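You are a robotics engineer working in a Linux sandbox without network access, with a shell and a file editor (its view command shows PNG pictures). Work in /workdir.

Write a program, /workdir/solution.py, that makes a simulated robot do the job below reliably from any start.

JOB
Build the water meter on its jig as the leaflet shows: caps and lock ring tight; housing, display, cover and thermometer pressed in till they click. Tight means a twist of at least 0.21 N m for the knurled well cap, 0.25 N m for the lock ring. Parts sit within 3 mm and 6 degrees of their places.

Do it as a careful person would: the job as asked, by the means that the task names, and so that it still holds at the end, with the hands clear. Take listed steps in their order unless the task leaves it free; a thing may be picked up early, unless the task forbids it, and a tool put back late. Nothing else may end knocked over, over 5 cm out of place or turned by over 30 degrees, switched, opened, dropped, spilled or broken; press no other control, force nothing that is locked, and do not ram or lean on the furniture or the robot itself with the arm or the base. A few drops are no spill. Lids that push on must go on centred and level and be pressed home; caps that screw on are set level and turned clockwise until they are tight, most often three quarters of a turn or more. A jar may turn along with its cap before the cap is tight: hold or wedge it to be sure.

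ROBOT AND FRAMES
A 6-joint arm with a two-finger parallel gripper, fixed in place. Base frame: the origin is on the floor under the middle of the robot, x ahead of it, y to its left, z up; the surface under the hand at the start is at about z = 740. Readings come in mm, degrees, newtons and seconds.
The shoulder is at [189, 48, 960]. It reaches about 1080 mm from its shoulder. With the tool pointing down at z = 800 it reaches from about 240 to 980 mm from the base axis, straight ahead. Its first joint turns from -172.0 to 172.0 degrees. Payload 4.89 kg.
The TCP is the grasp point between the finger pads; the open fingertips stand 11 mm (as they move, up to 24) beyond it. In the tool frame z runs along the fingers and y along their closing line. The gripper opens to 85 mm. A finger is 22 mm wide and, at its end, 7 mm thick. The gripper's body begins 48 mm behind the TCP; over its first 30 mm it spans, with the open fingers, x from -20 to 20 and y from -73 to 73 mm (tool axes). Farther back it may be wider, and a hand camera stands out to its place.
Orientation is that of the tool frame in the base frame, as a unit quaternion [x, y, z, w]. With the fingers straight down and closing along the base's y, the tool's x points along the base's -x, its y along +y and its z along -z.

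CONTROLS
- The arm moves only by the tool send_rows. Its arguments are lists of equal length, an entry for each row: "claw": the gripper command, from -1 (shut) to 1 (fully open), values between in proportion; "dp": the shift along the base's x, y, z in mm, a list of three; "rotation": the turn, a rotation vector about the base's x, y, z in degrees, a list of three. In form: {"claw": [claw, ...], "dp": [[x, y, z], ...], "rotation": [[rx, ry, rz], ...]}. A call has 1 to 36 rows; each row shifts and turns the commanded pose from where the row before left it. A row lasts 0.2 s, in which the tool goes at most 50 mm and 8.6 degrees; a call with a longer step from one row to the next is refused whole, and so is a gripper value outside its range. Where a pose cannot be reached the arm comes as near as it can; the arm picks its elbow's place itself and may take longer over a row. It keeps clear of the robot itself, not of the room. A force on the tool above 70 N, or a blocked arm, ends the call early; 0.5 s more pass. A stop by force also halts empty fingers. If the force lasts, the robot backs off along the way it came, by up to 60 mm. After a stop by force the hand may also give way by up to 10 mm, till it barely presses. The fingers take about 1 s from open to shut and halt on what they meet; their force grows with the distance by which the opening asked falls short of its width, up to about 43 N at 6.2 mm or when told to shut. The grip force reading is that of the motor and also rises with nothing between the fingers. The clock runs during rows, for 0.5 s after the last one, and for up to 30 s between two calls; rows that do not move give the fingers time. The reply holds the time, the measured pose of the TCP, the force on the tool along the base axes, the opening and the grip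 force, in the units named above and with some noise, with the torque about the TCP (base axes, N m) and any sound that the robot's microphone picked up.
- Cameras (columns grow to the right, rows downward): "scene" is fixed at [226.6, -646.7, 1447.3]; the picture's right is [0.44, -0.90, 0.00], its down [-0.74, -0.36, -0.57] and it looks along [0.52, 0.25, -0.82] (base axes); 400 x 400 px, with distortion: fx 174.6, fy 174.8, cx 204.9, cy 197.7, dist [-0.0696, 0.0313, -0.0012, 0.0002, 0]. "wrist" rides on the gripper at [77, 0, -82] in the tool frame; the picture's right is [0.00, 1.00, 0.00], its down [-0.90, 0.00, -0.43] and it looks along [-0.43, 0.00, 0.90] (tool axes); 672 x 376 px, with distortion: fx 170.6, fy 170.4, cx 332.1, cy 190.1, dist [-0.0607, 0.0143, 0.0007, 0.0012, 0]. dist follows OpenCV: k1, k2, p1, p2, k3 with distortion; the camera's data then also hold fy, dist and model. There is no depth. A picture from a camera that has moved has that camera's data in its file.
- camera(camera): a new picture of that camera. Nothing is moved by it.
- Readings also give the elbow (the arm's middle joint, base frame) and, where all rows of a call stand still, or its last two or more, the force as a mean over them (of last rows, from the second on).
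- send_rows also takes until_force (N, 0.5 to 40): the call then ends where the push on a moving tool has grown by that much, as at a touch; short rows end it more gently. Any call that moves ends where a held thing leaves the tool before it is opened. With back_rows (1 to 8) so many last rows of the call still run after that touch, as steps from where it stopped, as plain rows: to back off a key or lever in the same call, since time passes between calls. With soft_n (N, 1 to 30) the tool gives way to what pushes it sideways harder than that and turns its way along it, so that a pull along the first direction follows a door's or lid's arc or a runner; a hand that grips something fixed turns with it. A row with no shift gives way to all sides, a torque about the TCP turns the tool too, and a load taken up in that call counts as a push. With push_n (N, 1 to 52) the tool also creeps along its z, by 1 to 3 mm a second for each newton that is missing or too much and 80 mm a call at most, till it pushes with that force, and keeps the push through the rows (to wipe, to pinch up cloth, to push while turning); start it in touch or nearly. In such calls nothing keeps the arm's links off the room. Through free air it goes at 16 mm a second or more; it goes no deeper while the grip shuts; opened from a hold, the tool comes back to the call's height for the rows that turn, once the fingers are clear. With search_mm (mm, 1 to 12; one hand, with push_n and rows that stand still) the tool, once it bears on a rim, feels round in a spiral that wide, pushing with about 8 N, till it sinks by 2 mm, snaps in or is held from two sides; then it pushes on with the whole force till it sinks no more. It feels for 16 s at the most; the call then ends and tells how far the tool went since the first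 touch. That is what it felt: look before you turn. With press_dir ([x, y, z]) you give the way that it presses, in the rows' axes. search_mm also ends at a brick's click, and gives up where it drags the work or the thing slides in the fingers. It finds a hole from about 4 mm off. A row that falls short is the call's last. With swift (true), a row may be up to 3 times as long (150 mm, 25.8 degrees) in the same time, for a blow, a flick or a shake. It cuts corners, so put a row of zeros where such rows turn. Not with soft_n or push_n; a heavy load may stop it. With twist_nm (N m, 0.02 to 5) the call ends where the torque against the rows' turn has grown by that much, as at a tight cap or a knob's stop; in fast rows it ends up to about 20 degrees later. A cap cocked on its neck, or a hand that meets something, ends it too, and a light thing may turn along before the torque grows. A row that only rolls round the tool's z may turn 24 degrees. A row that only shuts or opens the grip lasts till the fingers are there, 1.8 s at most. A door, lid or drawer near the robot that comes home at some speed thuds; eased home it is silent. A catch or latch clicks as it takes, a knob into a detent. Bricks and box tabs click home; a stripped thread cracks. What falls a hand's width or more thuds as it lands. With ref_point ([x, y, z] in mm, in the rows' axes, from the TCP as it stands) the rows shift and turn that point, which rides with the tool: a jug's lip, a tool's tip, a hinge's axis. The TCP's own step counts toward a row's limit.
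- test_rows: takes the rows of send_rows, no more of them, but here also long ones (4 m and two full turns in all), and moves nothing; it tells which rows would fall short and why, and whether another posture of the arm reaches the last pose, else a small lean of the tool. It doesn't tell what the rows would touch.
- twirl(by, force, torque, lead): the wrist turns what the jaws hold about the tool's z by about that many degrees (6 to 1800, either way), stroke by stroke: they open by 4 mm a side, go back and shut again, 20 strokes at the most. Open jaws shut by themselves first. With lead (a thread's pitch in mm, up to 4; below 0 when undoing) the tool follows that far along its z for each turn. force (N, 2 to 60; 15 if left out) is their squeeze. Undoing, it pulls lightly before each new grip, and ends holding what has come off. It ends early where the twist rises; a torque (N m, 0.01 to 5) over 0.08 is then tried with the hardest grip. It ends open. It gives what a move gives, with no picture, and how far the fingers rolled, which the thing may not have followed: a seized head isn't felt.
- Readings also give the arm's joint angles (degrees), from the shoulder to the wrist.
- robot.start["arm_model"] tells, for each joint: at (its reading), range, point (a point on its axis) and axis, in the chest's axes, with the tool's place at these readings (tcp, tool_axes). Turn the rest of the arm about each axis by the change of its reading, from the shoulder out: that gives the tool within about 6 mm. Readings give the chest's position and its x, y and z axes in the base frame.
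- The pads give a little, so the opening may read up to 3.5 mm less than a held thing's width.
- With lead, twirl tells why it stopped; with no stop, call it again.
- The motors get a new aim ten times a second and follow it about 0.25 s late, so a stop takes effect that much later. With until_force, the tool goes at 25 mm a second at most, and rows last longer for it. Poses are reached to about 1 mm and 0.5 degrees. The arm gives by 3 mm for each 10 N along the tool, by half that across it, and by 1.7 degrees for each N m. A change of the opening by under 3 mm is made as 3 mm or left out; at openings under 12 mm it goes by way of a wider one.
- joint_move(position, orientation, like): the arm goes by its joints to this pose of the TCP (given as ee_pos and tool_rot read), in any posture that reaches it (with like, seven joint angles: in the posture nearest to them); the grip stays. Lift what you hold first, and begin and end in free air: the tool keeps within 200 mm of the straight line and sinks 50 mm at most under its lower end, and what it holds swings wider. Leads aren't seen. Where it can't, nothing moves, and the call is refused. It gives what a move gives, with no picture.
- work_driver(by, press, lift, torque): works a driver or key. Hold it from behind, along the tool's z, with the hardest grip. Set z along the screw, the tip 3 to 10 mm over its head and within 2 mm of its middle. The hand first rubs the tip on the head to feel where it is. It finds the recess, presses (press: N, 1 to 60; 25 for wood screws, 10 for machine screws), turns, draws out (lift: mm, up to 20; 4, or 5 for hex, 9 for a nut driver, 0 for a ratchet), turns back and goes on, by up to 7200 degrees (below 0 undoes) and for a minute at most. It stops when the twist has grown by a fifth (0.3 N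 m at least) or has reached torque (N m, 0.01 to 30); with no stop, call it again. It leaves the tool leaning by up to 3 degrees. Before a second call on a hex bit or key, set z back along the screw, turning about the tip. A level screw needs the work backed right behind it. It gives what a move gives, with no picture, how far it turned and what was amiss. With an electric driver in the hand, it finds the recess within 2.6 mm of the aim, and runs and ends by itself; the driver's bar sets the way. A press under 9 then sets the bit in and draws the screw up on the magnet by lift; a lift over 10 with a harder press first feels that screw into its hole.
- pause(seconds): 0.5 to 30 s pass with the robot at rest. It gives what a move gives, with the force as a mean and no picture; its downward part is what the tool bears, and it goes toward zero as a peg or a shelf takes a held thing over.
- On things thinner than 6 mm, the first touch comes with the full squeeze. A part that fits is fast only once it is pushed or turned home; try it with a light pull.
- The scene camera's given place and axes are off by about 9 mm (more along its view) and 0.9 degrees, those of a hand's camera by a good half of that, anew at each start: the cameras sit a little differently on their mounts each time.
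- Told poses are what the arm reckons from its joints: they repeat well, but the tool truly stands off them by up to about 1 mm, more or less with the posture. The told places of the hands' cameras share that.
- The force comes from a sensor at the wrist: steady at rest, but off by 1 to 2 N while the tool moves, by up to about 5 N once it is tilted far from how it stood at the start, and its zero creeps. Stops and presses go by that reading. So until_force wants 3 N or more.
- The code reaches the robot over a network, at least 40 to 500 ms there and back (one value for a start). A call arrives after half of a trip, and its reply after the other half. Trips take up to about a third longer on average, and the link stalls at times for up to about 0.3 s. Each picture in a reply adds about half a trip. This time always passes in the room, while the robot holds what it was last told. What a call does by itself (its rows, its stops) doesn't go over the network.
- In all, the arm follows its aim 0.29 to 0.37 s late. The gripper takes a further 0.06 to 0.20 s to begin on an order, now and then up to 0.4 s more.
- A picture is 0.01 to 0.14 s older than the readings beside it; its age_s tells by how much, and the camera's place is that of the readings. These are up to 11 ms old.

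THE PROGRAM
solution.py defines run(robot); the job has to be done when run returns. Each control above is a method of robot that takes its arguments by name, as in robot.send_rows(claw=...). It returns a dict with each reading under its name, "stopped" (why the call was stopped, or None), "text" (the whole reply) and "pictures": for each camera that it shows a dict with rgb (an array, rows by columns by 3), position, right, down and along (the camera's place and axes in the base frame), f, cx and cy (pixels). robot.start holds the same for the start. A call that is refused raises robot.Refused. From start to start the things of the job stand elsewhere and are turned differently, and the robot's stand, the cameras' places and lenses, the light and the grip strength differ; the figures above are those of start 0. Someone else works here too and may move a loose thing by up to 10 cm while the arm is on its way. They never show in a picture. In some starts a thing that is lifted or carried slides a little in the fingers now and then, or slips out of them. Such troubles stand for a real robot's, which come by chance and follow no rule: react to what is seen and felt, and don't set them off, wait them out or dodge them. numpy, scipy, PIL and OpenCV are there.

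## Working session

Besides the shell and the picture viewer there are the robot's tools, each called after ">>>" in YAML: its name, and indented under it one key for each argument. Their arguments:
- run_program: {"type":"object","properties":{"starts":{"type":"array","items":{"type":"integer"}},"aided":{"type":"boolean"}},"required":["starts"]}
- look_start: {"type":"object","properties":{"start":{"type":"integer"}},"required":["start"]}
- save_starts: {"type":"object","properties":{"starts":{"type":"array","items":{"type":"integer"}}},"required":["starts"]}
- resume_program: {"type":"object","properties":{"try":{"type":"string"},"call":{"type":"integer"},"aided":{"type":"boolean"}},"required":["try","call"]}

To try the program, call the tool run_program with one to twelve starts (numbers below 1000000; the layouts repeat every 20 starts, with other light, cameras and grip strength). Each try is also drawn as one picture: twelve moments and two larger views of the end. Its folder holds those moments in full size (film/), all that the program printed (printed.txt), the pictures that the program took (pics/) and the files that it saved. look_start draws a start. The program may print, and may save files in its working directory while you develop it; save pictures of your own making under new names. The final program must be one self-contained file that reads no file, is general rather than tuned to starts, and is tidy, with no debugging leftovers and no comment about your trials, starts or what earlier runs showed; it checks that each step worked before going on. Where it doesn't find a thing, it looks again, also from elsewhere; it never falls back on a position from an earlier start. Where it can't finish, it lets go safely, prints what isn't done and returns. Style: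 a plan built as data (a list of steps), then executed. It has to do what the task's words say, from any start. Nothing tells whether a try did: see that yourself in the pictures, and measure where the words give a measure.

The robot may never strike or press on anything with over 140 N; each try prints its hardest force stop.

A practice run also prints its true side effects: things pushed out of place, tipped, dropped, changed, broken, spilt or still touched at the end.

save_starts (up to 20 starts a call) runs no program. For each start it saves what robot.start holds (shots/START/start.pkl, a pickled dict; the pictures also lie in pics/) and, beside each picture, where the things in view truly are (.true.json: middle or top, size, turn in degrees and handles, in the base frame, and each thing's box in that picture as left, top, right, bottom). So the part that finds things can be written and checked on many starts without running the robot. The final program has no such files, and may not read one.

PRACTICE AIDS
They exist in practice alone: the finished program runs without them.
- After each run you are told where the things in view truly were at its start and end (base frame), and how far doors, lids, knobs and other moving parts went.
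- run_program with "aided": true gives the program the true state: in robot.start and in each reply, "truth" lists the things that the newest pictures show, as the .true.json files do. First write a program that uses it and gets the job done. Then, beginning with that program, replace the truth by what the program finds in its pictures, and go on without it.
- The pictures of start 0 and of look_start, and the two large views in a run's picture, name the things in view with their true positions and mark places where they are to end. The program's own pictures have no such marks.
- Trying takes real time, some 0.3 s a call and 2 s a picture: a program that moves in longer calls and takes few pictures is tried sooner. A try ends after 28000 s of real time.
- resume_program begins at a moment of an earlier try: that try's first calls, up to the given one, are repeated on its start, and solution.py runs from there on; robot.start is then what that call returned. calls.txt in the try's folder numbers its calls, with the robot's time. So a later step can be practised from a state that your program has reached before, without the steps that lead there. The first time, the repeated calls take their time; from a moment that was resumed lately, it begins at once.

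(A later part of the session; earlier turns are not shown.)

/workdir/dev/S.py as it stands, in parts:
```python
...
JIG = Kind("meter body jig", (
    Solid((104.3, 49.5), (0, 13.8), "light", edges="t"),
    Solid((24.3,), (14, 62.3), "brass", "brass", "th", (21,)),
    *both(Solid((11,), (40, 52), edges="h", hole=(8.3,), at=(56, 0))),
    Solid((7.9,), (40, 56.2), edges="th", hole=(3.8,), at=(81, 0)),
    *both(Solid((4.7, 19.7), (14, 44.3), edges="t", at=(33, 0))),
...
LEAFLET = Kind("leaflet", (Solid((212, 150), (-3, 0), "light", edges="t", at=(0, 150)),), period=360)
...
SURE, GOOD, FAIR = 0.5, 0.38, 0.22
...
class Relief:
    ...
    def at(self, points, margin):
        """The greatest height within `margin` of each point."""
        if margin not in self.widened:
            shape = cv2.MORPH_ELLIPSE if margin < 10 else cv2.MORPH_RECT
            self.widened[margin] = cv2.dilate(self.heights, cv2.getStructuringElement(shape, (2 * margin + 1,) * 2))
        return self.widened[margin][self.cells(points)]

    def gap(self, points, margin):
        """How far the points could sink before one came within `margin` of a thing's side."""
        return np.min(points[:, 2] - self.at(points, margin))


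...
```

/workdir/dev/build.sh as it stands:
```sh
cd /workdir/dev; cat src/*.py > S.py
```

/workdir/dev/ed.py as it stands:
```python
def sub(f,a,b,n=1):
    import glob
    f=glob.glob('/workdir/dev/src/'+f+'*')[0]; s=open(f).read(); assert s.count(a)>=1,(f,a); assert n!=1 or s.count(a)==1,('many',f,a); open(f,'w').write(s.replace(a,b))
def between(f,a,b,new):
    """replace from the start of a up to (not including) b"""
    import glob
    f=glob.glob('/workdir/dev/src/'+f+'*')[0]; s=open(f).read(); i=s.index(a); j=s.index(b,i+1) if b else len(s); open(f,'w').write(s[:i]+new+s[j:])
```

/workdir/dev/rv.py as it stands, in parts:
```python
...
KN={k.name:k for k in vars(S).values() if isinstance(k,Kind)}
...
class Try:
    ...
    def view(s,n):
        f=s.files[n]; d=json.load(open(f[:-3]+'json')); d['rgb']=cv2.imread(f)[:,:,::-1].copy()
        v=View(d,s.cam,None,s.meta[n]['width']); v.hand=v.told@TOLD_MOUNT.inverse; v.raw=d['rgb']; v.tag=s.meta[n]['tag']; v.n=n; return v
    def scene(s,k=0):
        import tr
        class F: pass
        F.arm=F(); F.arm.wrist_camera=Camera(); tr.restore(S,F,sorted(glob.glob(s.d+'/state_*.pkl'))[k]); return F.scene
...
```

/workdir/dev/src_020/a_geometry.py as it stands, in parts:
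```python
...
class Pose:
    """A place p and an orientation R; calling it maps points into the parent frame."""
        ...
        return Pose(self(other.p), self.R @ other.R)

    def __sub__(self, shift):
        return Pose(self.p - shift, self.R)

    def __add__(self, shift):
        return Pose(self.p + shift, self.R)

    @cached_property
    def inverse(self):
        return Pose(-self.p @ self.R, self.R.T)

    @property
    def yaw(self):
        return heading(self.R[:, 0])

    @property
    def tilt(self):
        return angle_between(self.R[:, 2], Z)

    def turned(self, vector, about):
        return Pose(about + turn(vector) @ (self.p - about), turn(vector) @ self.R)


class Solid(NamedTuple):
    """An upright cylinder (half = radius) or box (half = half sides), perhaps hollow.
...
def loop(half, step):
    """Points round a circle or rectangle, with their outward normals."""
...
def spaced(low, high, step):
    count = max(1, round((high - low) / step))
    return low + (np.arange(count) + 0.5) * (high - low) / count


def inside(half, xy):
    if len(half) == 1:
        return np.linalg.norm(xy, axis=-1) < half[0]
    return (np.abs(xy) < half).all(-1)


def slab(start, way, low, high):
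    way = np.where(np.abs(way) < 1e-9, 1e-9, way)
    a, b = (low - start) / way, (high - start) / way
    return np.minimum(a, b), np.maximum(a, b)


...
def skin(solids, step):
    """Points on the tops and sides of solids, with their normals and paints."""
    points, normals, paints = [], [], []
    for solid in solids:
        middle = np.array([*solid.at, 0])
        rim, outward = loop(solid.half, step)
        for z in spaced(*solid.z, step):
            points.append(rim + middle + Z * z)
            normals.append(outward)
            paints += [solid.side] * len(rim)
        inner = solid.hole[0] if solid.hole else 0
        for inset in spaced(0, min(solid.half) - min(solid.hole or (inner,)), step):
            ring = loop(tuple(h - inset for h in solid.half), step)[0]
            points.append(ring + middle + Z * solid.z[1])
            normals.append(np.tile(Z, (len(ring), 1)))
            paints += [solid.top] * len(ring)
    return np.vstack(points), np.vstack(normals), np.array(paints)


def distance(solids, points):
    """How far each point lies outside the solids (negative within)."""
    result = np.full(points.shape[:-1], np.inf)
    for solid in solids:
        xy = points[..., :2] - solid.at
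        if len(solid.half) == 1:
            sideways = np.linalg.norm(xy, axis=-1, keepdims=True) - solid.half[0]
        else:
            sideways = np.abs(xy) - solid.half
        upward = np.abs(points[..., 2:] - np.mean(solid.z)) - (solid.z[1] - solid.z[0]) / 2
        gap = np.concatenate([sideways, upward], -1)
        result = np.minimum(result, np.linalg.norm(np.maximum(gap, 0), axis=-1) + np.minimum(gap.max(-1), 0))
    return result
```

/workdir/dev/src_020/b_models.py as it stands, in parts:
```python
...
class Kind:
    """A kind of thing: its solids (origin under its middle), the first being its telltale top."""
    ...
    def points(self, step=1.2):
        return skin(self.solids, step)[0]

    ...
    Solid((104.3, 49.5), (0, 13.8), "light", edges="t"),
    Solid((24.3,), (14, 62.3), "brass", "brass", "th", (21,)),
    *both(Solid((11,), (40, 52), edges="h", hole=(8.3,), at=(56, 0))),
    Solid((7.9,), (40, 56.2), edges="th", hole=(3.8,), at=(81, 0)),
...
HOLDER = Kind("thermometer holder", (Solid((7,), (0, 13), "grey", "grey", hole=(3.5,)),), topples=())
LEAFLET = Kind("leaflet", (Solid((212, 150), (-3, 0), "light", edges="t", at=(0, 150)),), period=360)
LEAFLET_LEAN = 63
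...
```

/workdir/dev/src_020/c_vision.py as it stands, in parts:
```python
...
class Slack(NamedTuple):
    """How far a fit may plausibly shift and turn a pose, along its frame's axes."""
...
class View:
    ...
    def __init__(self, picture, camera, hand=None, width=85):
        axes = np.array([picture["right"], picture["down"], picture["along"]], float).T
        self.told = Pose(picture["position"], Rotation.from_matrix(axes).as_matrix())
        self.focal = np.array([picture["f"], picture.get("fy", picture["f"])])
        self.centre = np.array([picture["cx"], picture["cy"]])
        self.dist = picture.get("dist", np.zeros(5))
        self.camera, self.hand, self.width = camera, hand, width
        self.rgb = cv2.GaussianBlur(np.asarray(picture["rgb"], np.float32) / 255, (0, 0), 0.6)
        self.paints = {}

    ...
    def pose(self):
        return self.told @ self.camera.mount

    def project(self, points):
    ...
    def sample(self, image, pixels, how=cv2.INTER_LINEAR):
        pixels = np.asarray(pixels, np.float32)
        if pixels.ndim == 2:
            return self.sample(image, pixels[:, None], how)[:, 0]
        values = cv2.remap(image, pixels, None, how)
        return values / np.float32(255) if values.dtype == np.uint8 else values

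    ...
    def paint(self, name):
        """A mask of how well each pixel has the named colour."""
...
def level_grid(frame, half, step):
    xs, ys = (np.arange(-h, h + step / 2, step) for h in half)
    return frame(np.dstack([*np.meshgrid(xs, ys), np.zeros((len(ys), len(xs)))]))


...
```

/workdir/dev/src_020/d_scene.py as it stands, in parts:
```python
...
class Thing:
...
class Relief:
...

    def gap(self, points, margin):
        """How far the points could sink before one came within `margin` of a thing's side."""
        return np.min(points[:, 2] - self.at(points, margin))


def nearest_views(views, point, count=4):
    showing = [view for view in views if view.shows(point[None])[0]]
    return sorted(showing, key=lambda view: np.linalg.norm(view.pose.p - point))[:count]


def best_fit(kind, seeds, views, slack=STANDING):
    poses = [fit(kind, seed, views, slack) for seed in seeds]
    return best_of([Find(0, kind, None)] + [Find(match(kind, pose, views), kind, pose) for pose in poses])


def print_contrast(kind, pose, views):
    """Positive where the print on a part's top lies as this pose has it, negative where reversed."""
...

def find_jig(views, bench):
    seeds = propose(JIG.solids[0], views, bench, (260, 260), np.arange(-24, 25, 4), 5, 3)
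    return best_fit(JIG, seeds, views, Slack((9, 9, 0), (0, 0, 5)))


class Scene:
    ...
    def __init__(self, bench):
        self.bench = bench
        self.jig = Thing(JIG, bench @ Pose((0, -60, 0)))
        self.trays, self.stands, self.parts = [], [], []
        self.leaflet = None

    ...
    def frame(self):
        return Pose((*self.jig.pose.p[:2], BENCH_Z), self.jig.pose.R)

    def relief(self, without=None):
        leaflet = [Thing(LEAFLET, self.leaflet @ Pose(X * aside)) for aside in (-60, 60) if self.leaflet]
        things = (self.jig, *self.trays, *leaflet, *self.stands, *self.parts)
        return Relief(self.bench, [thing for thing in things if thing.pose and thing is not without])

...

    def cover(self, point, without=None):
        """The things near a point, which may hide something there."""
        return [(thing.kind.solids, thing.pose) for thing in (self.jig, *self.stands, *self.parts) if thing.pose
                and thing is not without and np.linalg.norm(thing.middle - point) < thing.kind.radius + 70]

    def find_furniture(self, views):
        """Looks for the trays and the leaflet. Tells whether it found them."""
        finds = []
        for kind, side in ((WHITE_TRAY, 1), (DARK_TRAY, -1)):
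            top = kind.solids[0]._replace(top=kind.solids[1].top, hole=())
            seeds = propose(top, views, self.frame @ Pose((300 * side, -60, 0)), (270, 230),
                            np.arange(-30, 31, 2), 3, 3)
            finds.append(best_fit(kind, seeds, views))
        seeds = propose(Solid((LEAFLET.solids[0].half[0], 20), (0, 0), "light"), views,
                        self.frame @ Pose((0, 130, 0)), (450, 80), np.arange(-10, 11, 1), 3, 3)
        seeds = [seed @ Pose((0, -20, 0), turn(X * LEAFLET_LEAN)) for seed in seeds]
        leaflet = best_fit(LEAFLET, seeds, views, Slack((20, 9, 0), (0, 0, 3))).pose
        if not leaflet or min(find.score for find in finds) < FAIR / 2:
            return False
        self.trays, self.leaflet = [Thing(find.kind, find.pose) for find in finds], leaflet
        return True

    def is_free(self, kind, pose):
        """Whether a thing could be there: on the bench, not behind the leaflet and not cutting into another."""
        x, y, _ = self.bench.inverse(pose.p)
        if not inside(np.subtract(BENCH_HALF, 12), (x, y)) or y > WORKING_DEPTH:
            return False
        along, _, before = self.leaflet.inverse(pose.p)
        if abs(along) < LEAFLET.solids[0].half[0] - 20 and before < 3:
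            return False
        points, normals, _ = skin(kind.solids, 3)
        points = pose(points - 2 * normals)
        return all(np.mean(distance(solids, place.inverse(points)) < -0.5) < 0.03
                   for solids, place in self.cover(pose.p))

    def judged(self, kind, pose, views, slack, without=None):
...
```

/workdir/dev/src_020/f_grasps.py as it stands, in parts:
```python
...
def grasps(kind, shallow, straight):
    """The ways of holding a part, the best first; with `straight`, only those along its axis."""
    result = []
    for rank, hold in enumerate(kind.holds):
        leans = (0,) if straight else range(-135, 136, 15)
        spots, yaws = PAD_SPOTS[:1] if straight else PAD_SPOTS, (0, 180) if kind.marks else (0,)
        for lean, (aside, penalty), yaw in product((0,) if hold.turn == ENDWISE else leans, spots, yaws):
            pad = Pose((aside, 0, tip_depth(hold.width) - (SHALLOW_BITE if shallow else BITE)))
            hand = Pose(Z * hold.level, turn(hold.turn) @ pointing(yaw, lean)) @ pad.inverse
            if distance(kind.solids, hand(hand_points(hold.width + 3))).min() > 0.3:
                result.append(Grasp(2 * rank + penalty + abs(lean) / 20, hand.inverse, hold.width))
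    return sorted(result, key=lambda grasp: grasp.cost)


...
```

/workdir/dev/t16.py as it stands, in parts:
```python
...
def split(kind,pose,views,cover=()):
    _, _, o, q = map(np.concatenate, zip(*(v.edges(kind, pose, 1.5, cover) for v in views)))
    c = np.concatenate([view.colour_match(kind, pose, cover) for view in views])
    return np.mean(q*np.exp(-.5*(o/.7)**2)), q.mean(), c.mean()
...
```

```bash
cd /workdir/dev; cat rv.py t47.py t42.py tr.py; sed -n 1,40p t44.py; cat dw.sh
```

```text
"""views of a try: load(run,start) -> dict n->View ; CLI: rv.py run start size n:kind ... (crops with the logged fits)"""
from vt import *
import sys,glob,json,re
KN={k.name:k for k in vars(S).values() if isinstance(k,Kind)}
def folder(run,start): return glob.glob(f'/workdir/runs/{int(run):03d}_start{start}')[0]
class Try:
    def __init__(s,run,start):
        s.d=folder(run,start); m=pickle.load(open(s.d+'/meta.pkl','rb')); s.cam=Camera(); s.cam.mount=Pose(*m['mount']); s.meta={e['n']:e for e in m['meta']}; s.jig=Pose(*m['jig'])
        s.files=sorted(f for f in glob.glob(s.d+'/pics/*_wrist.png') if not f.endswith('/000_wrist.png')); s.files.sort(key=lambda f:int(f.split('/')[-1].split('_')[0]))
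        s.files=dict(zip(sorted(s.meta),s.files[-len(s.meta):] if len(s.files)>len(s.meta)+3 else s.files))
    def view(s,n):
        f=s.files[n]; d=json.load(open(f[:-3]+'json')); d['rgb']=cv2.imread(f)[:,:,::-1].copy()
        v=View(d,s.cam,None,s.meta[n]['width']); v.hand=v.told@TOLD_MOUNT.inverse; v.raw=d['rgb']; v.tag=s.meta[n]['tag']; v.n=n; return v
    def scene(s,k=0):
        import tr
        class F: pass
        F.arm=F(); F.arm.wrist_camera=Camera(); tr.restore(S,F,sorted(glob.glob(s.d+'/state_*.pkl'))[k]); return F.scene
    def crop(s,n,size=100,px=220):
        v=s.view(n); fits=[(KN[k],Pose(p,R) if base else v.hand@Pose(p,R)) for k,p,R,base in s.meta[n]['fits'][:1]]
        P=fits[0][1](Z*fits[0][0].height/2) if fits else v.hand((0,0,60))
        return label(crop(v,P,size,size/px,fits,up=Z),f'{n} {v.tag}')
if __name__=='__main__':
    t=Try(*sys.argv[1:3]); pat=sys.argv[4]
    ns=[n for n,e in t.meta.items() if re.search(pat,f'#{n} '+e['tag'])]
    size=float(sys.argv[3])
    ims=[t.crop(n,size) if size else label(t.view(n).raw.copy(),f'{n} {t.meta[n]["tag"]}') for n in ns]
    dl.save('a.png',dl.grid(ims,min(len(ims),6 if size else 2)))
"""t47.py run start:KIND:n ... : the closest picture (at or after call n) of where the part truly is"""
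from rv import *
ims=[]; run=sys.argv[1]
for a in sys.argv[2:]:
    s,name,n=a.split(':'); k=getattr(S,name); t=Try(run,s); best=[]
    for m,e in t.meta.items():
        if not int(n)<=m<int(n)+70: continue
        X_=[x for x in e['truth'] if x['name']==k.name and not (k is CAP and x['foot_top_z'][0]>780)]
        X_=sorted(X_,key=lambda x:-x['tilt'])[:1]
        for x in X_:
            d=json.load(open(t.files[m][:-3]+'json')); r=np.array(x['centre'])-d['position']
            best.append((np.linalg.norm(r)/max(.1,unit(r)@d['along'])**3,m,x))
    best.sort(key=lambda b:b[0]); _,m,x=best[0]
    ims.append(label(crop(t.view(m),x['centre'],190,190/300,[],up=Z),f'{s} #{m} t{x["tilt"]}'))
dl.save('a.png',dl.grid(ims,4))
"""inspect on given look_round triples: t42.py run:start:KIND:n ..."""
from rv import *
import time
ims=[]
for a in sys.argv[1:]:
    r,s,name,n=a.split(':'); n=int(n); k=getattr(S,name); t=Try(r,s)
    st=sorted(glob.glob(t.d+'/state_*.pkl')); i=max(i for i,f in enumerate(st) if int(f[-8:-4])<=n); sc=t.scene(i)
    sc.parts=[p for p in sc.parts if p.kind is not k or p.seated]
    ns=[m for m in t.meta if m>=n][:3]; V=[t.view(m) for m in ns]; P=V[1].pose.p+sc.frame.R@np.array([0,65,0]); t0=time.time()
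    F=sc.inspect(k,P,V); T=[x for x in t.meta[ns[1]]['truth'] if x['name']==k.name]
    print(a,'true',[(sc.frame.inverse(x['centre']).round().tolist(),x['tilt']) for x in T],*[f'| {f.score:.2f} {sc.frame.inverse(f.middle).round()} t{f.pose.tilt:.0f}' for f in F[:3]],f'{time.time()-t0:.0f}s')
    if F: ims+=[label(crop(v,F[0].middle,130,130/200,[(k,F[0].pose)],up=Z),f'{s} {n}') for v in V]
dl.save('a.png',dl.grid(ims,6))
"""Tracing harness: runs the built program (S.py) and logs to trace.txt / meta.pkl in the try's folder."""
import resource,sys,os,time,pickle,functools,traceback
import numpy as np
np.set_printoptions(precision=1,suppress=True,linewidth=250)
def install(S,robot):
    out=open('trace.txt','w',buffering=1); st=dict(depth=0,r=robot.start,n=0,tag='',F=None,truth=[],meta=[],over=[]); t0=time.time()
    def log(*a): print(' '*st['depth']+' '.join(map(str,a)),file=out)
    def fr(): return st['F'].scene.frame if st['F'] and st['F'].scene else S.Pose()
    def fmt(x,base=True):
        if isinstance(x,S.Find): return f'<{x.kind.name} {x.score:.2f} {fmt(x.pose,base)}>'
        if isinstance(x,S.Pose):
            if not base: return f'{x.p} rot{S.turn_of(x.R@st["F"].held.R.T)}'
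            q=fr().inverse@x; return f'{q.p} y{q.yaw:.0f} t{q.tilt:.1f}'
        if isinstance(x,S.Move):
            if not x.grasp: return 'none'
            h=lambda s:f'lean{S.angle_between(s.hand.R[:,2],-S.Z):.0f} yaw{S.wrap(S.yaw_and_lean(s.hand.R)[0]+45):.0f} +{s.opening-x.grasp.width:.0f}'
            return f'c{x.cost:.1f} g{x.grasp.cost:.1f} w{x.grasp.width} [{h(x.pick)}]->[{h(x.place)}]'
        if type(x) is tuple: return ' '.join(fmt(y,base) for y in x)
        return str(x)
    class Spy:
        Refused=robot.Refused; start=robot.start
        def __getattr__(s,n):
            def f(**kw):
                r=getattr(robot,n)(**kw); st['n']+=1
                if n=='camera':
                    st['truth']=r.get('truth') or []; F=st['F']
                    st['meta'].append(dict(n=st['n'],tag=st['tag'],width=st['r']['width'],truth=st['truth'],fits=[]))
                    k=st.get('kind')
                    tt=[f"{fr().inverse(t['centre'])[:2]}{np.array(t['foot_top_z'])-740} y{S.wrap(t['yaw']+135):.0f} t{t['tilt']}" for t in st['truth'] if k and t['name']==k.name]
                    log(f'#{st["n"]} pic',*(['TRUE']+tt if tt else []))
                else:
                    st['r']=r; o={k:v for k,v in kw.items() if k not in('claw','dp','rotation','press_dir')}
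                    ex=[l[:110] for l in r['text'].split('\n') if l.startswith('heard') or 'reach' in l or 'search' in l or 'felt' in l or 'sank' in l]
                    log(f'#{st["n"]} t{r["clock"]} {len(kw["dp"])}r',*[f'{k}={v:.3g}' for k,v in o.items()],fr().inverse(r['ee_pos']),'F',np.array(r['ft_force']),'Tz',r['ft_torque'][2],'w',r['width'],'q',round(r['joint angles'][6]),('STOP '+r['stopped'][11:62]) if r['stopped'] else '',*ex)
                return r
            return f
    def wrap(cls,name,enter=True,show=False,base=True):
        g=getattr(cls,name)
        @functools.wraps(g)
        def f(self,*a,**k):
            if isinstance(self,S.Scout): st['F']=self
            old=st['tag']
            if name=='install': st['kind']=a[0].kind; log('==',a[0].kind.name,f'real {time.time()-t0:.0f} cpu {time.process_time():.0f} rss {resource.getrusage(0).ru_maxrss>>10}')
            elif enter: log(name); st['tag']=(st.get('kind') and st['kind'].name.split()[-1] or '')+' '+name
            st['depth']+=1
            try: r=g(self,*a,**k)
            except S.Trouble as e:
                if not getattr(e,'seen',0): log('!!',e); e.seen=1
                raise
            finally: st['depth']-=1; st['tag']=old
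            if show: log(name,'->',fmt(r,base))
            if isinstance(r,S.Find) and st['meta']: st['meta'][-1]['fits'].append((r.kind.name,r.pose.p,r.pose.R,base))
            if name=='take_bearings':
                m=self.arm.wrist_camera.mount; log('jig',self.scene.jig.pose.p,self.scene.jig.pose.yaw,'mount',m.p,S.turn_of(m.R).round(2),'leaflet',fmt(self.scene.leaflet))
                for p in self.scene.parts: log('part',p.kind.name,fmt(p.pose))
            if name=='allow_for_slide': log('slide?',round(a[0],1),'held',self.held.p); st['meta'][-1]['fits'].append((self.load.kind.name,self.held.p,self.held.R,False))
            if name in('lower',): log('height',round(self.load_height(a[0]),1))
            if name in('take_bearings','install'): dump()
            return r
        setattr(cls,name,f)
    def dump():
        F=st['F']; m=F.arm.wrist_camera.mount
        pickle.dump(dict(meta=st['meta'],mount=(m.p,m.R),jig=F.scene and (F.scene.jig.pose.p,F.scene.jig.pose.R)),open('meta.pkl','wb'))
        if F.scene:
            th=lambda L:[(t.kind.name,t.kind.solids,t.pose and (t.pose.p,t.pose.R),t.seated) for t in L]
            pickle.dump(dict(mount=(m.p,m.R),jig=(F.scene.jig.pose.p,F.scene.jig.pose.R),trays=th(F.scene.trays),fixtures=th([S.Thing(S.LEAFLET,F.scene.leaflet@S.Pose(S.X*-60))]*2+F.scene.stands if F.scene.leaflet else []),parts=th(F.scene.parts)),open(f'state_{st["n"]:04d}.pkl','wb'))
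    for n in('take_bearings','look_round','search','search_bench'): wrap(S.Scout,n)
    for n in('install','pick','lower','insert','park','screw','click','check','stand_clear'): wrap(S.Fitter,n)
    wrap(S.Fitter,'enter_socket')
    for n in('plan','sight_in_seat','tighten'): wrap(S.Fitter,n,False,True)
    wrap(S.Fitter,'allow_for_slide')
    j=S.Scene.judged
    def judged(self,kind,pose,views,slack,without=None):
        r=j(self,kind,pose,views,slack,without)
        if without is not None and st['tag'].endswith('pick'):
            log('hover',fmt(r),'moved',r.pose.p-pose.p,*(['print',round(S.print_contrast(kind,r.pose,views),3)] if kind.marks else [])); st['meta'][-1]['fits'].append((kind.name,r.pose.p,r.pose.R,True))
        return r
    S.Scene.judged=judged
    asg=S.Scene.assign
    def assign(self,finds,least):
        before={id(p) for p in self.parts if p.pose}; asg(self,finds,least)
        got=[p for p in self.parts if p.pose and id(p) not in before]
        log(f'assign>{least:.2f}',*[f'{p.kind.name.split()[-1]}:{[f.score for f in finds if f.pose is p.pose][0]:.2f}' for p in got])
        if len({f.kind for f in finds})==1:
            for f in sorted(finds,key=lambda f:-f.score)[:3]: log('   ',fmt(f))
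    S.Scene.assign=assign
    return Spy(),st,dump
def restore(S,F,path):
    d=pickle.load(open(path,'rb')); K={k.name:k for k in vars(S).values() if isinstance(k,S.Kind)}
    F.arm.wrist_camera.mount=S.Pose(*d['mount']); F.scene=S.Scene(S.Pose(*d['jig'])@S.Pose((0,60,0)))
    th=lambda L:[S.Thing(K.get(n) or S.Kind(n,sol),p and S.Pose(*p),seated) for n,sol,p,seated in L]
    F.scene.trays,fx,F.scene.parts=th(d['trays']),th(d['fixtures']),th(d['parts']); F.scene.stands=fx[2:]
    if fx: F.scene.leaflet=fx[0].pose@S.Pose(S.X*60)
def runner(plan=None,state=None,extra=None,drops=0):
    """plan: function(start, PLAN) -> steps to do; state: a state file to take up from"""
    def run(robot):
        import S
        start=int(os.getcwd().split('start')[-1].split('/')[0]); link={'F':None}
        class Link(dict):
            def __getitem__(s,k): return st[k]
        spy,st,dump=install(S,dropper(robot,Link(),S,start,drops) if drops else robot)
        try:
            if extra and start in extra:
                F=S.Fitter(spy); st['F']=F; F.take_bearings([s.kind for s in S.PLAN]); extra[start](F,st)
            elif plan or state:
                F=S.Fitter(spy); st['F']=F
                if state: restore(S,F,state)
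                else: F.take_bearings([s.kind for s in S.PLAN])
                for step in (plan(start,S.PLAN) if plan else S.PLAN[sum(p.seated for p in F.scene.parts):]): F.install(step)
                F.stand_clear()
            else: S.run(spy)
        except Exception as e:
            open('error.txt','w').write(traceback.format_exc()); print('CRASH',repr(e)[:100])
        finally:
            if st['F']: dump()
    return run
def dropper(robot,st,S,seed,share=.5,only=None):
    """Recovery practice: lets go of a part once at a random point of its way, and reports it as the robot would."""
    rng=np.random.default_rng(seed); plan={}; send=robot.send_rows
    def rows(**kw):
        F=st['F']; part=F and F.load
        if part and F.arm.holding and set(kw)=={'claw','dp','rotation'} and kw['claw'][0]>-1:
            length=np.cumsum(np.linalg.norm(kw['dp'],axis=1))
            if id(part) not in plan:
                way=np.linalg.norm((F.arm.pose.p-F.scene.jig.pose.p)[:2])+70
                plan[id(part)]=rng.uniform(25,way) if (rng.random()<share if not only else part.kind.name in only) else np.inf
            if plan[id(part)]<length[-1]:
                i=int(np.searchsorted(length,plan[id(part)])); plan[id(part)]=np.inf; n=min(len(length),i+4); c=kw['claw'][0]
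                send(claw=[c]*i+[min(1,c+9/42.5)]*(n-i),dp=kw['dp'][:n],rotation=kw['rotation'][:n])
                r=dict(send(claw=[c]*2,dp=[[0,0,0]]*2,rotation=[[0,0,0]]*2)); r['stopped']=f'stopped in row {i}: the held thing left the tool (practice drop)'
                return r
            plan[id(part)]-=length[-1]
        return send(**kw)
    class R:
        Refused=robot.Refused; start=robot.start; send_rows=staticmethod(rows)
        def __getattr__(s,n): return getattr(robot,n)
    return R()
"""builds ph.pkl: true and phantom finds on real close looks.  t44.py part(0/1)"""
from t23 import *
def setting(run,s,g,kind):
    t=Try(run,s); st=sorted(glob.glob(t.d+'/state_*.pkl')); i=max([0]+[i for i,f in enumerate(st) if int(f[-8:-4])<=g[0]]); sc=t.scene(i)
    sc.parts=[p for p in sc.parts if p.pose and (p.kind is not kind or p.seated)]
    return t,sc,[t.view(n) for n in g]
if __name__=='__main__':
    half=int(sys.argv[1]); C=pickle.load(open('close.pkl','rb')); out=[]
    T=[]
    for run,s,idx in ((19,144,(0,3,6,9,15,24)),(19,157,(5,8,11,14)),(19,149,(3,5)),(17,122,(0,2)),(19,140,(0,)),(19,153,(1,))):
        t=Try(run,s); ns=[n for n,e in t.meta.items() if e['tag'].endswith('look_round')]
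        T+=[(run,s,ns[i*(1 if s==144 else 3):][:3]) for i in idx]
    for run,s,g in T[half::2]:
        if len(g)<3: continue
        for k in {st.kind for st in PLAN}:
            if k in (SEAL,BOARD,IMPELLER,HOUSING): continue
            t,sc,V=setting(run,s,g,k); P=V[1].pose.p+sc.frame.R@np.array([0,65,0])
            tr=[np.array(x['centre']) for n,e in t.meta.items() if abs(n-g[1])<40 for x in e['truth'] if x['name']==k.name]
            for f in sc.inspect(k,P,V)[:3]:
                if f.score>.2 and all(np.linalg.norm(c-f.middle)>25 for c in tr):
                    out.append((run,s,g,k.name,f.pose.p,f.pose.R,f.score)); print(s,g[0],k.name,f'{f.score:.2f}',sc.frame.inverse(f.middle).round(),round(f.pose.tilt),flush=True)
        pickle.dump(out,open(f'ph{half}.pkl','wb'))
#!/bin/sh
# dw.sh run start from-call lines : verdict lines only
awk -v n="#$3" '$1==n{f=1} f' /workdir/runs/$1_start$2/trace.txt | grep -v "^ *#\|look_round\|^ *search\|^ *pick\|assign>0...$\|<.* 0\.[01][0-9] \[" | awk '!s[$0]++' | sed 's/knurled well //; s/non-return //; s/mesh //; s/sealing //; s/  */ /g' | head -${4:-12} | cut -c1-130
```

```bash
cd /workdir/dev; for a in "161 165" "162 141"; do set -- $a; awk -v n="#$2" '$1==n{f=1} f' /workdir/runs/020_start$1/trace.txt | grep -n "hover\|plan ->\|!!" | head -6 | cut -c1-170; awk -v n="#$2" '$1==n{f=1} f' /workdir/runs/020_start$1/trace.txt | grep -B1 "hover" | head -5 | cut -c1-170; done
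```

```text
2:   !! it slipped out of the fingers
28: plan -> c16.0 g8.3 w30.6 [lean60 yaw105 +14]->[lean30 yaw70 +14] False lying
34:  hover <knurled well cap 0.00 [-135.1 -193.    23.2] y0 t179.4> moved [-0.1 -0.3  0.8]
35:  !! it is not where it was
49: plan -> c16.0 g8.3 w30.6 [lean60 yaw105 +14]->[lean30 yaw70 +14] False lying
55:  hover <knurled well cap 0.00 [-135.3 -193.5   23.3] y0 t179.2> moved [-0.1  0.1  0.9]
  #181 pic TRUE [-56.4  -0.6][45. 68.] y74 t0 [-135.5 -194.3][ 0. 22.] y-10 t180
  hover <knurled well cap 0.00 [-135.1 -193.    23.2] y0 t179.4> moved [-0.1 -0.3  0.8]
--
  #192 pic TRUE [-56.4  -0.6][45. 68.] y74 t0 [-135.5 -194.3][ 0. 22.] y-10 t180
  hover <knurled well cap 0.00 [-135.3 -193.5   23.3] y0 t179.2> moved [-0.1  0.1  0.9]
2:   !! it slipped out of the fingers
75: plan -> c15.6 g6.8 w30.6 [lean45 yaw-45 +10]->[lean45 yaw90 +14] False lying
81:  hover <knurled well cap 0.00 [-138.6 -135.8   34.3] y0 t178.3> moved [-0.5  0.   1.2]
82:  !! it is not where it was
96: plan -> c14.9 g6.0 w30.6 [lean59 yaw-55 +10]->[lean30 yaw70 +14] False lying
102:  hover <knurled well cap 0.00 [-138.3 -135.2   34.4] y0 t178.9> moved [-0.3 -0.9  1.1]
  #191 pic TRUE [-56.1   0.5][45. 68.] y-16 t0 [-139.5 -135.3][11. 34.] y148 t180
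  hover <knurled well cap 0.00 [-138.6 -135.8   34.3] y0 t178.3> moved [-0.5  0.   1.2]
--
  #202 pic TRUE [-56.1   0.5][45. 68.] y-16 t0 [-139.5 -135.3][11. 34.] y148 t180
  hover <knurled well cap 0.00 [-138.3 -135.2   34.4] y0 t178.9> moved [-0.3 -0.9  1.1]
```

```bash
cd /workdir/dev; python3 t47.py 20 164:STRAINER:44 168:STRAINER:55 166:CARTRIDGE:70 173:CARTRIDGE:81 171:CAP:168 170:DISPLAY:582 175:SEAL:249 179:BELL:337; ls -la a.png; grep -h "^jig" /workdir/runs/020_start*/trace.txt | sed 's/.*leaflet//'
```

```text
-rw-r--r-- 1 agent agent 936680 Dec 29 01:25 a.png
 [ 97.7 132.3   0. ] y-1 t63.0
 [-94.3 140.    0. ] y-6 t63.0
 [ 73.4 101.4  -0. ] y1 t63.0
 [-107.5  149.    -0. ] y2 t63.0
 [-65.3 130.7  -0. ] y-4 t63.0
 [ 68.5 129.7   0. ] y-5 t63.0
 [ 27.5 129.2   0. ] y-3 t63.0
 [-35.4 157.2  -0. ] y2 t63.0
 [-65.3 141.6  -0. ] y4 t63.0
 [ -8.6 170.3   0. ] y0 t63.0
 [-38.  148.4  -0. ] y-2 t63.0
 [-58.6 159.9   0. ] y-2 t63.0
```

View /workdir/dev/a.png

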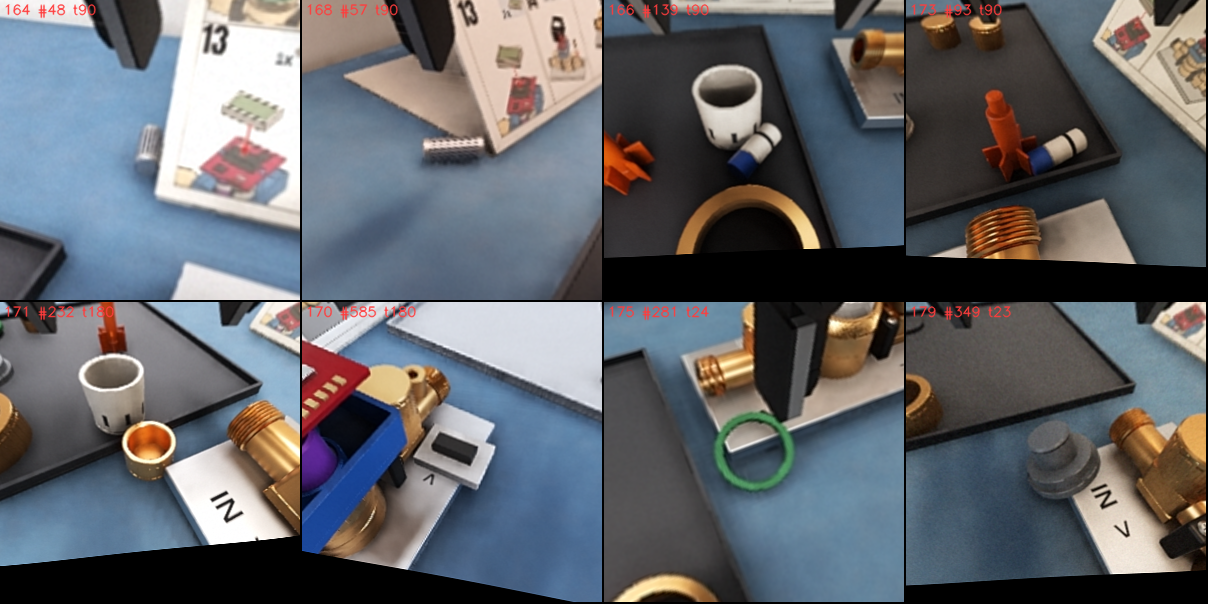

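```bash
cd /workdir/dev; cat > t48.py <<'E'
from rv import *
for run in (19,20):
  for d in sorted(glob.glob(f'/workdir/runs/0{run}_start*')):
    s=int(d.split('start')[-1]); t=Try(run,s); sc=t.scene(0)
    T=[x for e in t.meta.values() for x in e['truth'] if 'leaf' in x['name'] or 'instr' in x['name']]
    if not T: print(s,'none',{x['name'] for e in t.meta.values() for x in e['truth']}-set(KN)); break
    x=T[0]; print(s,sc.leaflet.inverse(x['centre']).round(1),{k:v for k,v in x.items() if k in('size','yaw','tilt','foot_top_z')},round(sc.leaflet.yaw,1))
E
python3 t48.py; python3 rv.py 20 168 0 '^#5[57] '; 
```

```text
140 none set()
161 none set()
```

```bash
cd /workdir/dev; cat > t48.py <<'E'
from rv import *
SIDE=lambda x:Kind('side',(Solid((x,150),(-3,0),'light',edges='t',at=(0,150)),),period=360)
for run in (19,20):
  for d in sorted(glob.glob(f'/workdir/runs/0{run}_start*')):
    s=int(d.split('start')[-1]); t=Try(run,s); sc=t.scene(0)
    ns=[n for n,e in t.meta.items() if e['tag'].strip()=='take_bearings'][:14]; V=[t.view(n) for n in ns]
    xs=np.arange(-300,301,1.); ys=np.arange(4,60,2.)
    G=sc.leaflet(np.dstack([*np.meshgrid(xs,ys),np.zeros((len(ys),len(xs)))]))
    num=den=0
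    for v in V:
        px=v.project(G); w=v.sample(v.clear,px)/np.linalg.norm(G-v.pose.p,axis=2)**3
        num=num+(w*v.sample(v.paint('mat'),px)).sum(0); den=den+w.sum(0)
    m=num/(den+1e-15); k=np.r_[np.ones(8),-np.ones(8)]/8; c=np.convolve(m,k,'same')
    l=xs[10:300][c[10:300].argmin()]; r=xs[300:-10][c[300:-10].argmax()]
    print(s,l,r,'width',r-l,'mid',(l+r)/2,round(c[10:300].min(),2),round(c[300:-10].max(),2),round(sc.frame.inverse(sc.leaflet.p)[0]))
E
python3 t48.py
```

```text
140 -214.0 213.0 width 427.0 mid -0.5 -0.73 0.61 -126
144 -210.0 217.0 width 427.0 mid 3.5 -0.78 0.63 73
145 -212.0 215.0 width 427.0 mid 1.5 -0.72 0.68 -107
147 -215.0 212.0 width 427.0 mid -1.5 -0.57 0.77 -71
148 -213.0 218.0 width 431.0 mid 2.5 -0.67 0.42 69
149 -123.0 84.0 width 207.0 mid -19.5 -0.04 0.69 153
150 -215.0 218.0 width 433.0 mid 1.5 -0.6 0.17 31
153 -279.0 153.0 width 432.0 mid -63.0 -0.47 0.68 -7
154 -210.0 219.0 width 429.0 mid 4.5 -0.73 0.72 89
156 -215.0 215.0 width 430.0 mid 0.0 -0.59 0.75 -39
157 -217.0 214.0 width 431.0 mid -1.5 -0.77 0.73 -40
159 -217.0 212.0 width 429.0 mid -2.5 -0.76 0.78 -57
161 -213.0 220.0 width 433.0 mid 3.5 -0.62 0.71 98
162 -214.0 212.0 width 426.0 mid -1.0 -0.6 0.67 -94
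164 -211.0 219.0 width 430.0 mid 4.0 -0.77 0.62 73
165 -213.0 217.0 width 430.0 mid 2.0 -0.61 0.66 -107
166 -219.0 213.0 width 432.0 mid -3.0 -0.66 0.74 -65
168 -212.0 219.0 width 431.0 mid 3.5 -0.38 0.29 68
170 -210.0 217.0 width 427.0 mid 3.5 -0.8 0.84 27
171 -218.0 214.0 width 432.0 mid -2.0 -0.5 0.79 -35
173 -219.0 212.0 width 431.0 mid -3.5 -0.57 0.63 -65
175 -209.0 220.0 width 429.0 mid 5.5 -0.75 0.51 -9
176 -217.0 215.0 width 432.0 mid -1.0 -0.48 0.71 -38
179 -219.0 215.0 width 434.0 mid -2.0 -0.61 0.62 -59
```

```bash
cd /workdir/dev; cat ed.py; python3 - <<'E'
from ed import *
sub('a_','''    """Points on the tops and sides of solids, with their normals and paints."""''','''    """Points on the tops, sides and painted undersides of solids, with their normals and paints."""''')
sub('a_','''        inner = solid.hole[0] if solid.hole else 0
        for inset in spaced(0, min(solid.half) - min(solid.hole or (inner,)), step):
            ring = loop(tuple(h - inset for h in solid.half), step)[0]
            points.append(ring + middle + Z * solid.z[1])
            normals.append(np.tile(Z, (len(ring), 1)))
            paints += [solid.top] * len(ring)
''','''        faces = [(solid.z[1], Z, solid.top)] + [(solid.z[0], -Z, solid.side)] * bool(solid.side)
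        for inset, (z, normal, paint) in product(spaced(0, min(solid.half) - min(solid.hole or (0,)), step), faces):
            ring = loop(tuple(h - inset for h in solid.half), step)[0]
            points.append(ring + middle + Z * z)
            normals.append(np.tile(normal, (len(ring), 1)))
            paints += [paint] * len(ring)
''')
between('a_','def distance(solids, points):','\0','')
E
tail -25 src/a_geometry.py
```

```text
def sub(f,a,b,n=1):
    import glob
    f=glob.glob('/workdir/dev/src/'+f+'*')[0]; s=open(f).read(); assert s.count(a)>=1,(f,a); assert n!=1 or s.count(a)==1,('many',f,a); open(f,'w').write(s.replace(a,b))
def between(f,a,b,new):
    """replace from the start of a up to (not including) b"""
    import glob
    f=glob.glob('/workdir/dev/src/'+f+'*')[0]; s=open(f).read(); i=s.index(a); j=s.index(b,i+1) if b else len(s); open(f,'w').write(s[:i]+new+s[j:])
            normals.append(outward)
            paints += [solid.side] * len(rim)
        faces = [(solid.z[1], Z, solid.top)] + [(solid.z[0], -Z, solid.side)] * bool(solid.side)
        for inset, (z, normal, paint) in product(spaced(0, min(solid.half) - min(solid.hole or (0,)), step), faces):
            ring = loop(tuple(h - inset for h in solid.half), step)[0]
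            points.append(ring + middle + Z * z)
            normals.append(np.tile(normal, (len(ring), 1)))
            paints += [paint] * len(ring)
    return np.vstack(points), np.vstack(normals), np.array(paints)


def distance(solids, points):
    """How far each point lies outside the solids (negative within)."""
    result = np.full(points.shape[:-1], np.inf)
    for solid in solids:
        xy = points[..., :2] - solid.at
        if len(solid.half) == 1:
            sideways = np.linalg.norm(xy, axis=-1, keepdims=True) - solid.half[0]
        else:
            sideways = np.abs(xy) - solid.half
        upward = np.abs(points[..., 2:] - np.mean(solid.z)) - (solid.z[1] - solid.z[0]) / 2
        gap = np.concatenate([sideways, upward], -1)
        result = np.minimum(result, np.linalg.norm(np.maximum(gap, 0), axis=-1) + np.minimum(gap.max(-1), 0))
    return result
Traceback (most recent call last):
  File "<stdin>", line 16, in <module>
  File "/workdir/dev/ed.py", line 7, in between
    f=glob.glob('/workdir/dev/src/'+f+'*')[0]; s=open(f).read(); i=s.index(a); j=s.index(b,i+1) if b else len(s); open(f,'w').write(s[:i]+new+s[j:])
                                                                                 ~~~~~~~^^^^^^^
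ValueError: substring not found
```

```bash
cd /workdir/dev; python3 - <<'E'
from ed import *
between('a_','def distance(solids, points):','','''def distance(solids, points):
    """About how far each point lies outside the solids (negative within)."""
    result = np.full(points.shape[:-1], np.inf)
    for solid in solids:
        xy = points[..., :2] - solid.at
        sideways = np.maximum(beyond(solid.half, xy), -beyond(solid.hole, xy) if solid.hole else -np.inf)
        upward = np.maximum(solid.z[0] - points[..., 2], points[..., 2] - solid.z[1])
        result = np.minimum(result, np.maximum(sideways, upward))
    return result
''')
between('a_','def inside(half, xy):','def slab','''def beyond(half, xy):
    """How far points lie outside a circle or rectangle."""
    return np.linalg.norm(xy, axis=-1) - half[0] if len(half) == 1 else (np.abs(xy) - half).max(-1)


def inside(half, xy):
    return beyond(half, xy) < 0


''')
sub('b_','''    @cached_property
    def bulk(self):''','''    @cached_property
    def filled(self):
        return [solid._replace(hole=()) for solid in self.solids]

    @cached_property
    def bulk(self):''')
sub('b_','''    Solid((24.3,), (14, 62.3), "brass", "brass", "th", (21,)),
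''','''    Solid((24.3,), (14, 62.3), "brass", "brass", "th", (21,)), Solid((21,), (14, 34), edges=""),
''')
sub('b_','Solid((212, 150)','Solid((215, 150)')
sub('f_','distance(kind.solids, hand(','distance(kind.filled, hand(')
sub('d_','''    def gap(self, points, margin):
        """How far the points could sink before one came within `margin` of a thing's side."""
        return np.min(points[:, 2] - self.at(points, margin))
''','''    def gap(self, points, margin):
        """How far the points could sink before one came within `margin` of a thing's side."""
        return np.min(points[:, 2] - self.at(points, margin))

    def is_ledge(self, points):
        """Whether something stands up under a lesser share of the points."""
        heights = self.at(points, 1)
        return 0.02 < np.mean(heights > heights.min() + 4.5) < 0.6

    def settled(self, kind, pose):
        """The pose tipped and lifted so that the part rests as low as it can."""
        points, middle = kind.points(3), pose(Z * kind.height / 2)
        poses = [pose.turned(angle * way, middle) for angle, way in product(range(0, 43, 6), loop((1,), 1)[1])]
        pose = max(poses, key=lambda pose: self.gap(pose(points), 1))
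        return pose - Z * self.gap(pose(points), 1)
''')
sub('d_','self.jig = Thing(JIG, bench @ Pose((0, -60, 0)))','self.jig = Thing(JIG, bench @ Pose((0, -60, 0)), seated=True)')
between('d_','    def cover(self, point','    def find_furniture','''    def neighbours(self, point, without=None):
        return [thing for thing in (self.jig, *self.stands, *self.parts) if thing.pose
                and thing is not without and np.linalg.norm(thing.middle - point) < thing.kind.radius + 70]

    def cover(self, point, without=None):
        """The things that may hide something at a point."""
        return [(thing.kind.solids, thing.pose) for thing in self.neighbours(point, without)]

''')
sub('d_','''        return all(np.mean(distance(solids, place.inverse(points)) < -0.5) < 0.03
                   for solids, place in self.cover(pose.p))
''','''        gaps = (distance(thing.kind.solids if thing.seated else thing.kind.filled, thing.pose.inverse(points))
                for thing in self.neighbours(pose.p))
        return all(np.mean(gap < -0.5) < 0.03 for gap in gaps)
''')
sub('d_','''        leaflet = best_fit(LEAFLET, seeds, views, Slack((20, 9, 0), (0, 0, 3))).pose
        if not leaflet or min(find.score for find in finds) < FAIR / 2:
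            return False
''','''        leaflet = best_fit(LEAFLET, seeds, views, Slack((20, 9, 0), (0, 0, 3))).pose
        if not leaflet or min(find.score for find in finds) < FAIR / 2:
            return False
        leaflet = best_fit(LEAFLET, [leaflet @ Pose(X * aside) for aside in range(-96, 97, 8)], views).pose
''')
E
sh build.sh; cat > t49.py <<'E'
from rv import *
import time
for run in (19,20):
  for d in sorted(glob.glob(f'/workdir/runs/0{run}_start*')):
    s=int(d.split('start')[-1]); t=Try(run,s); sc=t.scene(0)
    if len(sys.argv)>1 and str(s) not in sys.argv: continue
    ns=[n for n,e in t.meta.items() if e['tag'].strip()=='take_bearings'][:14]; V=[t.view(n) for n in ns]; t0=time.time()
    F=[(a,best_fit(LEAFLET,[sc.leaflet@Pose(X*a)],V)) for a in range(-96,97,8)]
    F=sorted(((round(f.score,3),round(sc.leaflet.inverse(f.pose.p)[0])) for a,f in F),reverse=True)
    print(s,F[:4],'other',[f for f in F if abs(f[1]-F[0][1])>10][:1],f'{time.time()-t0:.0f}s')
E
python3 t49.py 140 144 148 149 150 153 168 175 | sed 's/np.float64//g; s/np.float32//g'
```

```text
140 [((0.447), -5), ((0.377), -16), ((0.309), -2), ((0.296), -20)] other [((0.377), -16)] 3s
144 [((0.373), 16), ((0.348), 6), ((0.301), 81), ((0.183), -15)] other [((0.301), 81)] 3s
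148 [((0.311), 5), ((0.266), 14), ((0.233), 0), ((0.215), 80)] other [((0.215), 80)] 2s
149 [((0.312), -50), ((0.281), -52), ((0.259), 15), ((0.237), -15)] other [((0.259), 15)] 2s
150 [((0.282), 80), ((0.218), 1), ((0.208), -4), ((0.203), 14)] other [((0.218), 1)] 2s
153 [((0.303), -65), ((0.274), 86), ((0.228), -74), ((0.211), -80)] other [((0.274), 86)] 3s
168 [((0.279), 5), ((0.266), 14), ((0.218), 0), ((0.216), 80)] other [((0.216), 80)] 3s
175 [((0.354), 2), ((0.35), 8), ((0.293), 17), ((0.221), -9)] other [((0.293), 17)] 2s
```

```bash
cd /workdir/dev; python3 - <<'E'
from ed import *
sub('d_','''        leaflet = best_fit(LEAFLET, [leaflet @ Pose(X * aside) for aside in range(-96, 97, 8)], views).pose
''','')
sub('d_','''def find_jig(views, bench):''','''def centred(leaflet, views):
    """The leaflet's pose, shifted along its foot to where the mat shows beside both its sides."""
    grid = level_grid(leaflet @ Pose(Y * 30), (500, 26), 1)
    mat = np.mean([view.sample(view.paint("mat") & view.clear, view.project(grid)) for view in views], (0, 1))
    beside = np.abs(np.arange(-250, 251)) - LEAFLET.solids[0].half[0]
    scores = np.correlate(mat, np.sign(beside) * (np.abs(beside) < 12), "same")
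    return leaflet @ Pose(X * (scores.argmax() - 500))


def find_jig(views, bench):''')
sub('d_','for find in finds], leaflet\n','for find in finds], centred(leaflet, views)\n')
sub('d_','for aside in (-60, 60) if','for aside in (-3, 3) if')
E
sh build.sh; cat > t49.py <<'E'
from rv import *
for run in (17,19,20):
  for d in sorted(glob.glob(f'/workdir/runs/0{run}_start*')):
    s=int(d.split('start')[-1])
    try: t=Try(run,s); sc=t.scene(0)
    except Exception as e: continue
    ns=[n for n,e in t.meta.items() if e['tag'].strip()=='take_bearings'][:14]; V=[t.view(n) for n in ns]
    c=centred(sc.leaflet,V); print(f'{s%20}:{s}',round(sc.leaflet.inverse(c.p)[0]),sc.frame.inverse(c.p)[:2].round(),end=' | ')
E
python3 t49.py
```

```text
2:122 1 [-96. 140.] | 6:126 -4 [-68. 131.] | 8:128 1 [ 71. 127.] | 10:130 5 [ 32. 129.] | 13:133 -5 [-70. 142.] | 17:137 -1 [-41. 145.] | 19:139 0 [-59. 157.] | 1:201 3 [101. 131.] | 3:203 -1 [ 15. 166.] | 11:211 -39 [-41. 156.] | 12:212 -4 [-73. 147.] | 0:140 -1 [-127.  118.] | 4:144 3 [ 76. 102.] | 5:145 1 [-106.  148.] | 7:147 -2 [-73. 106.] | 8:148 1 [ 70. 129.] | 9:149 -130 [ 23. 164.] | 10:150 -1 [ 30. 129.] | 13:153 -62 [-68. 141.] | 14:154 3 [ 92. 156.] | 16:156 0 [-39. 148.] | 17:157 -1 [-41. 144.] | 19:159 -2 [-59. 159.] | 1:161 3 [101. 132.] | 2:162 -3 [-97. 140.] | 4:164 3 [ 76. 101.] | 5:165 1 [-106.  149.] | 6:166 -3 [-68. 131.] | 8:168 3 [ 71. 129.] | 10:170 3 [ 30. 129.] | 11:171 -2 [-37. 157.] | 13:173 -3 [-68. 141.] | 15:175 4 [ -5. 170.] | 16:176 -1 [-39. 148.] | 19:179 -1 [-60. 160.] | 
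```

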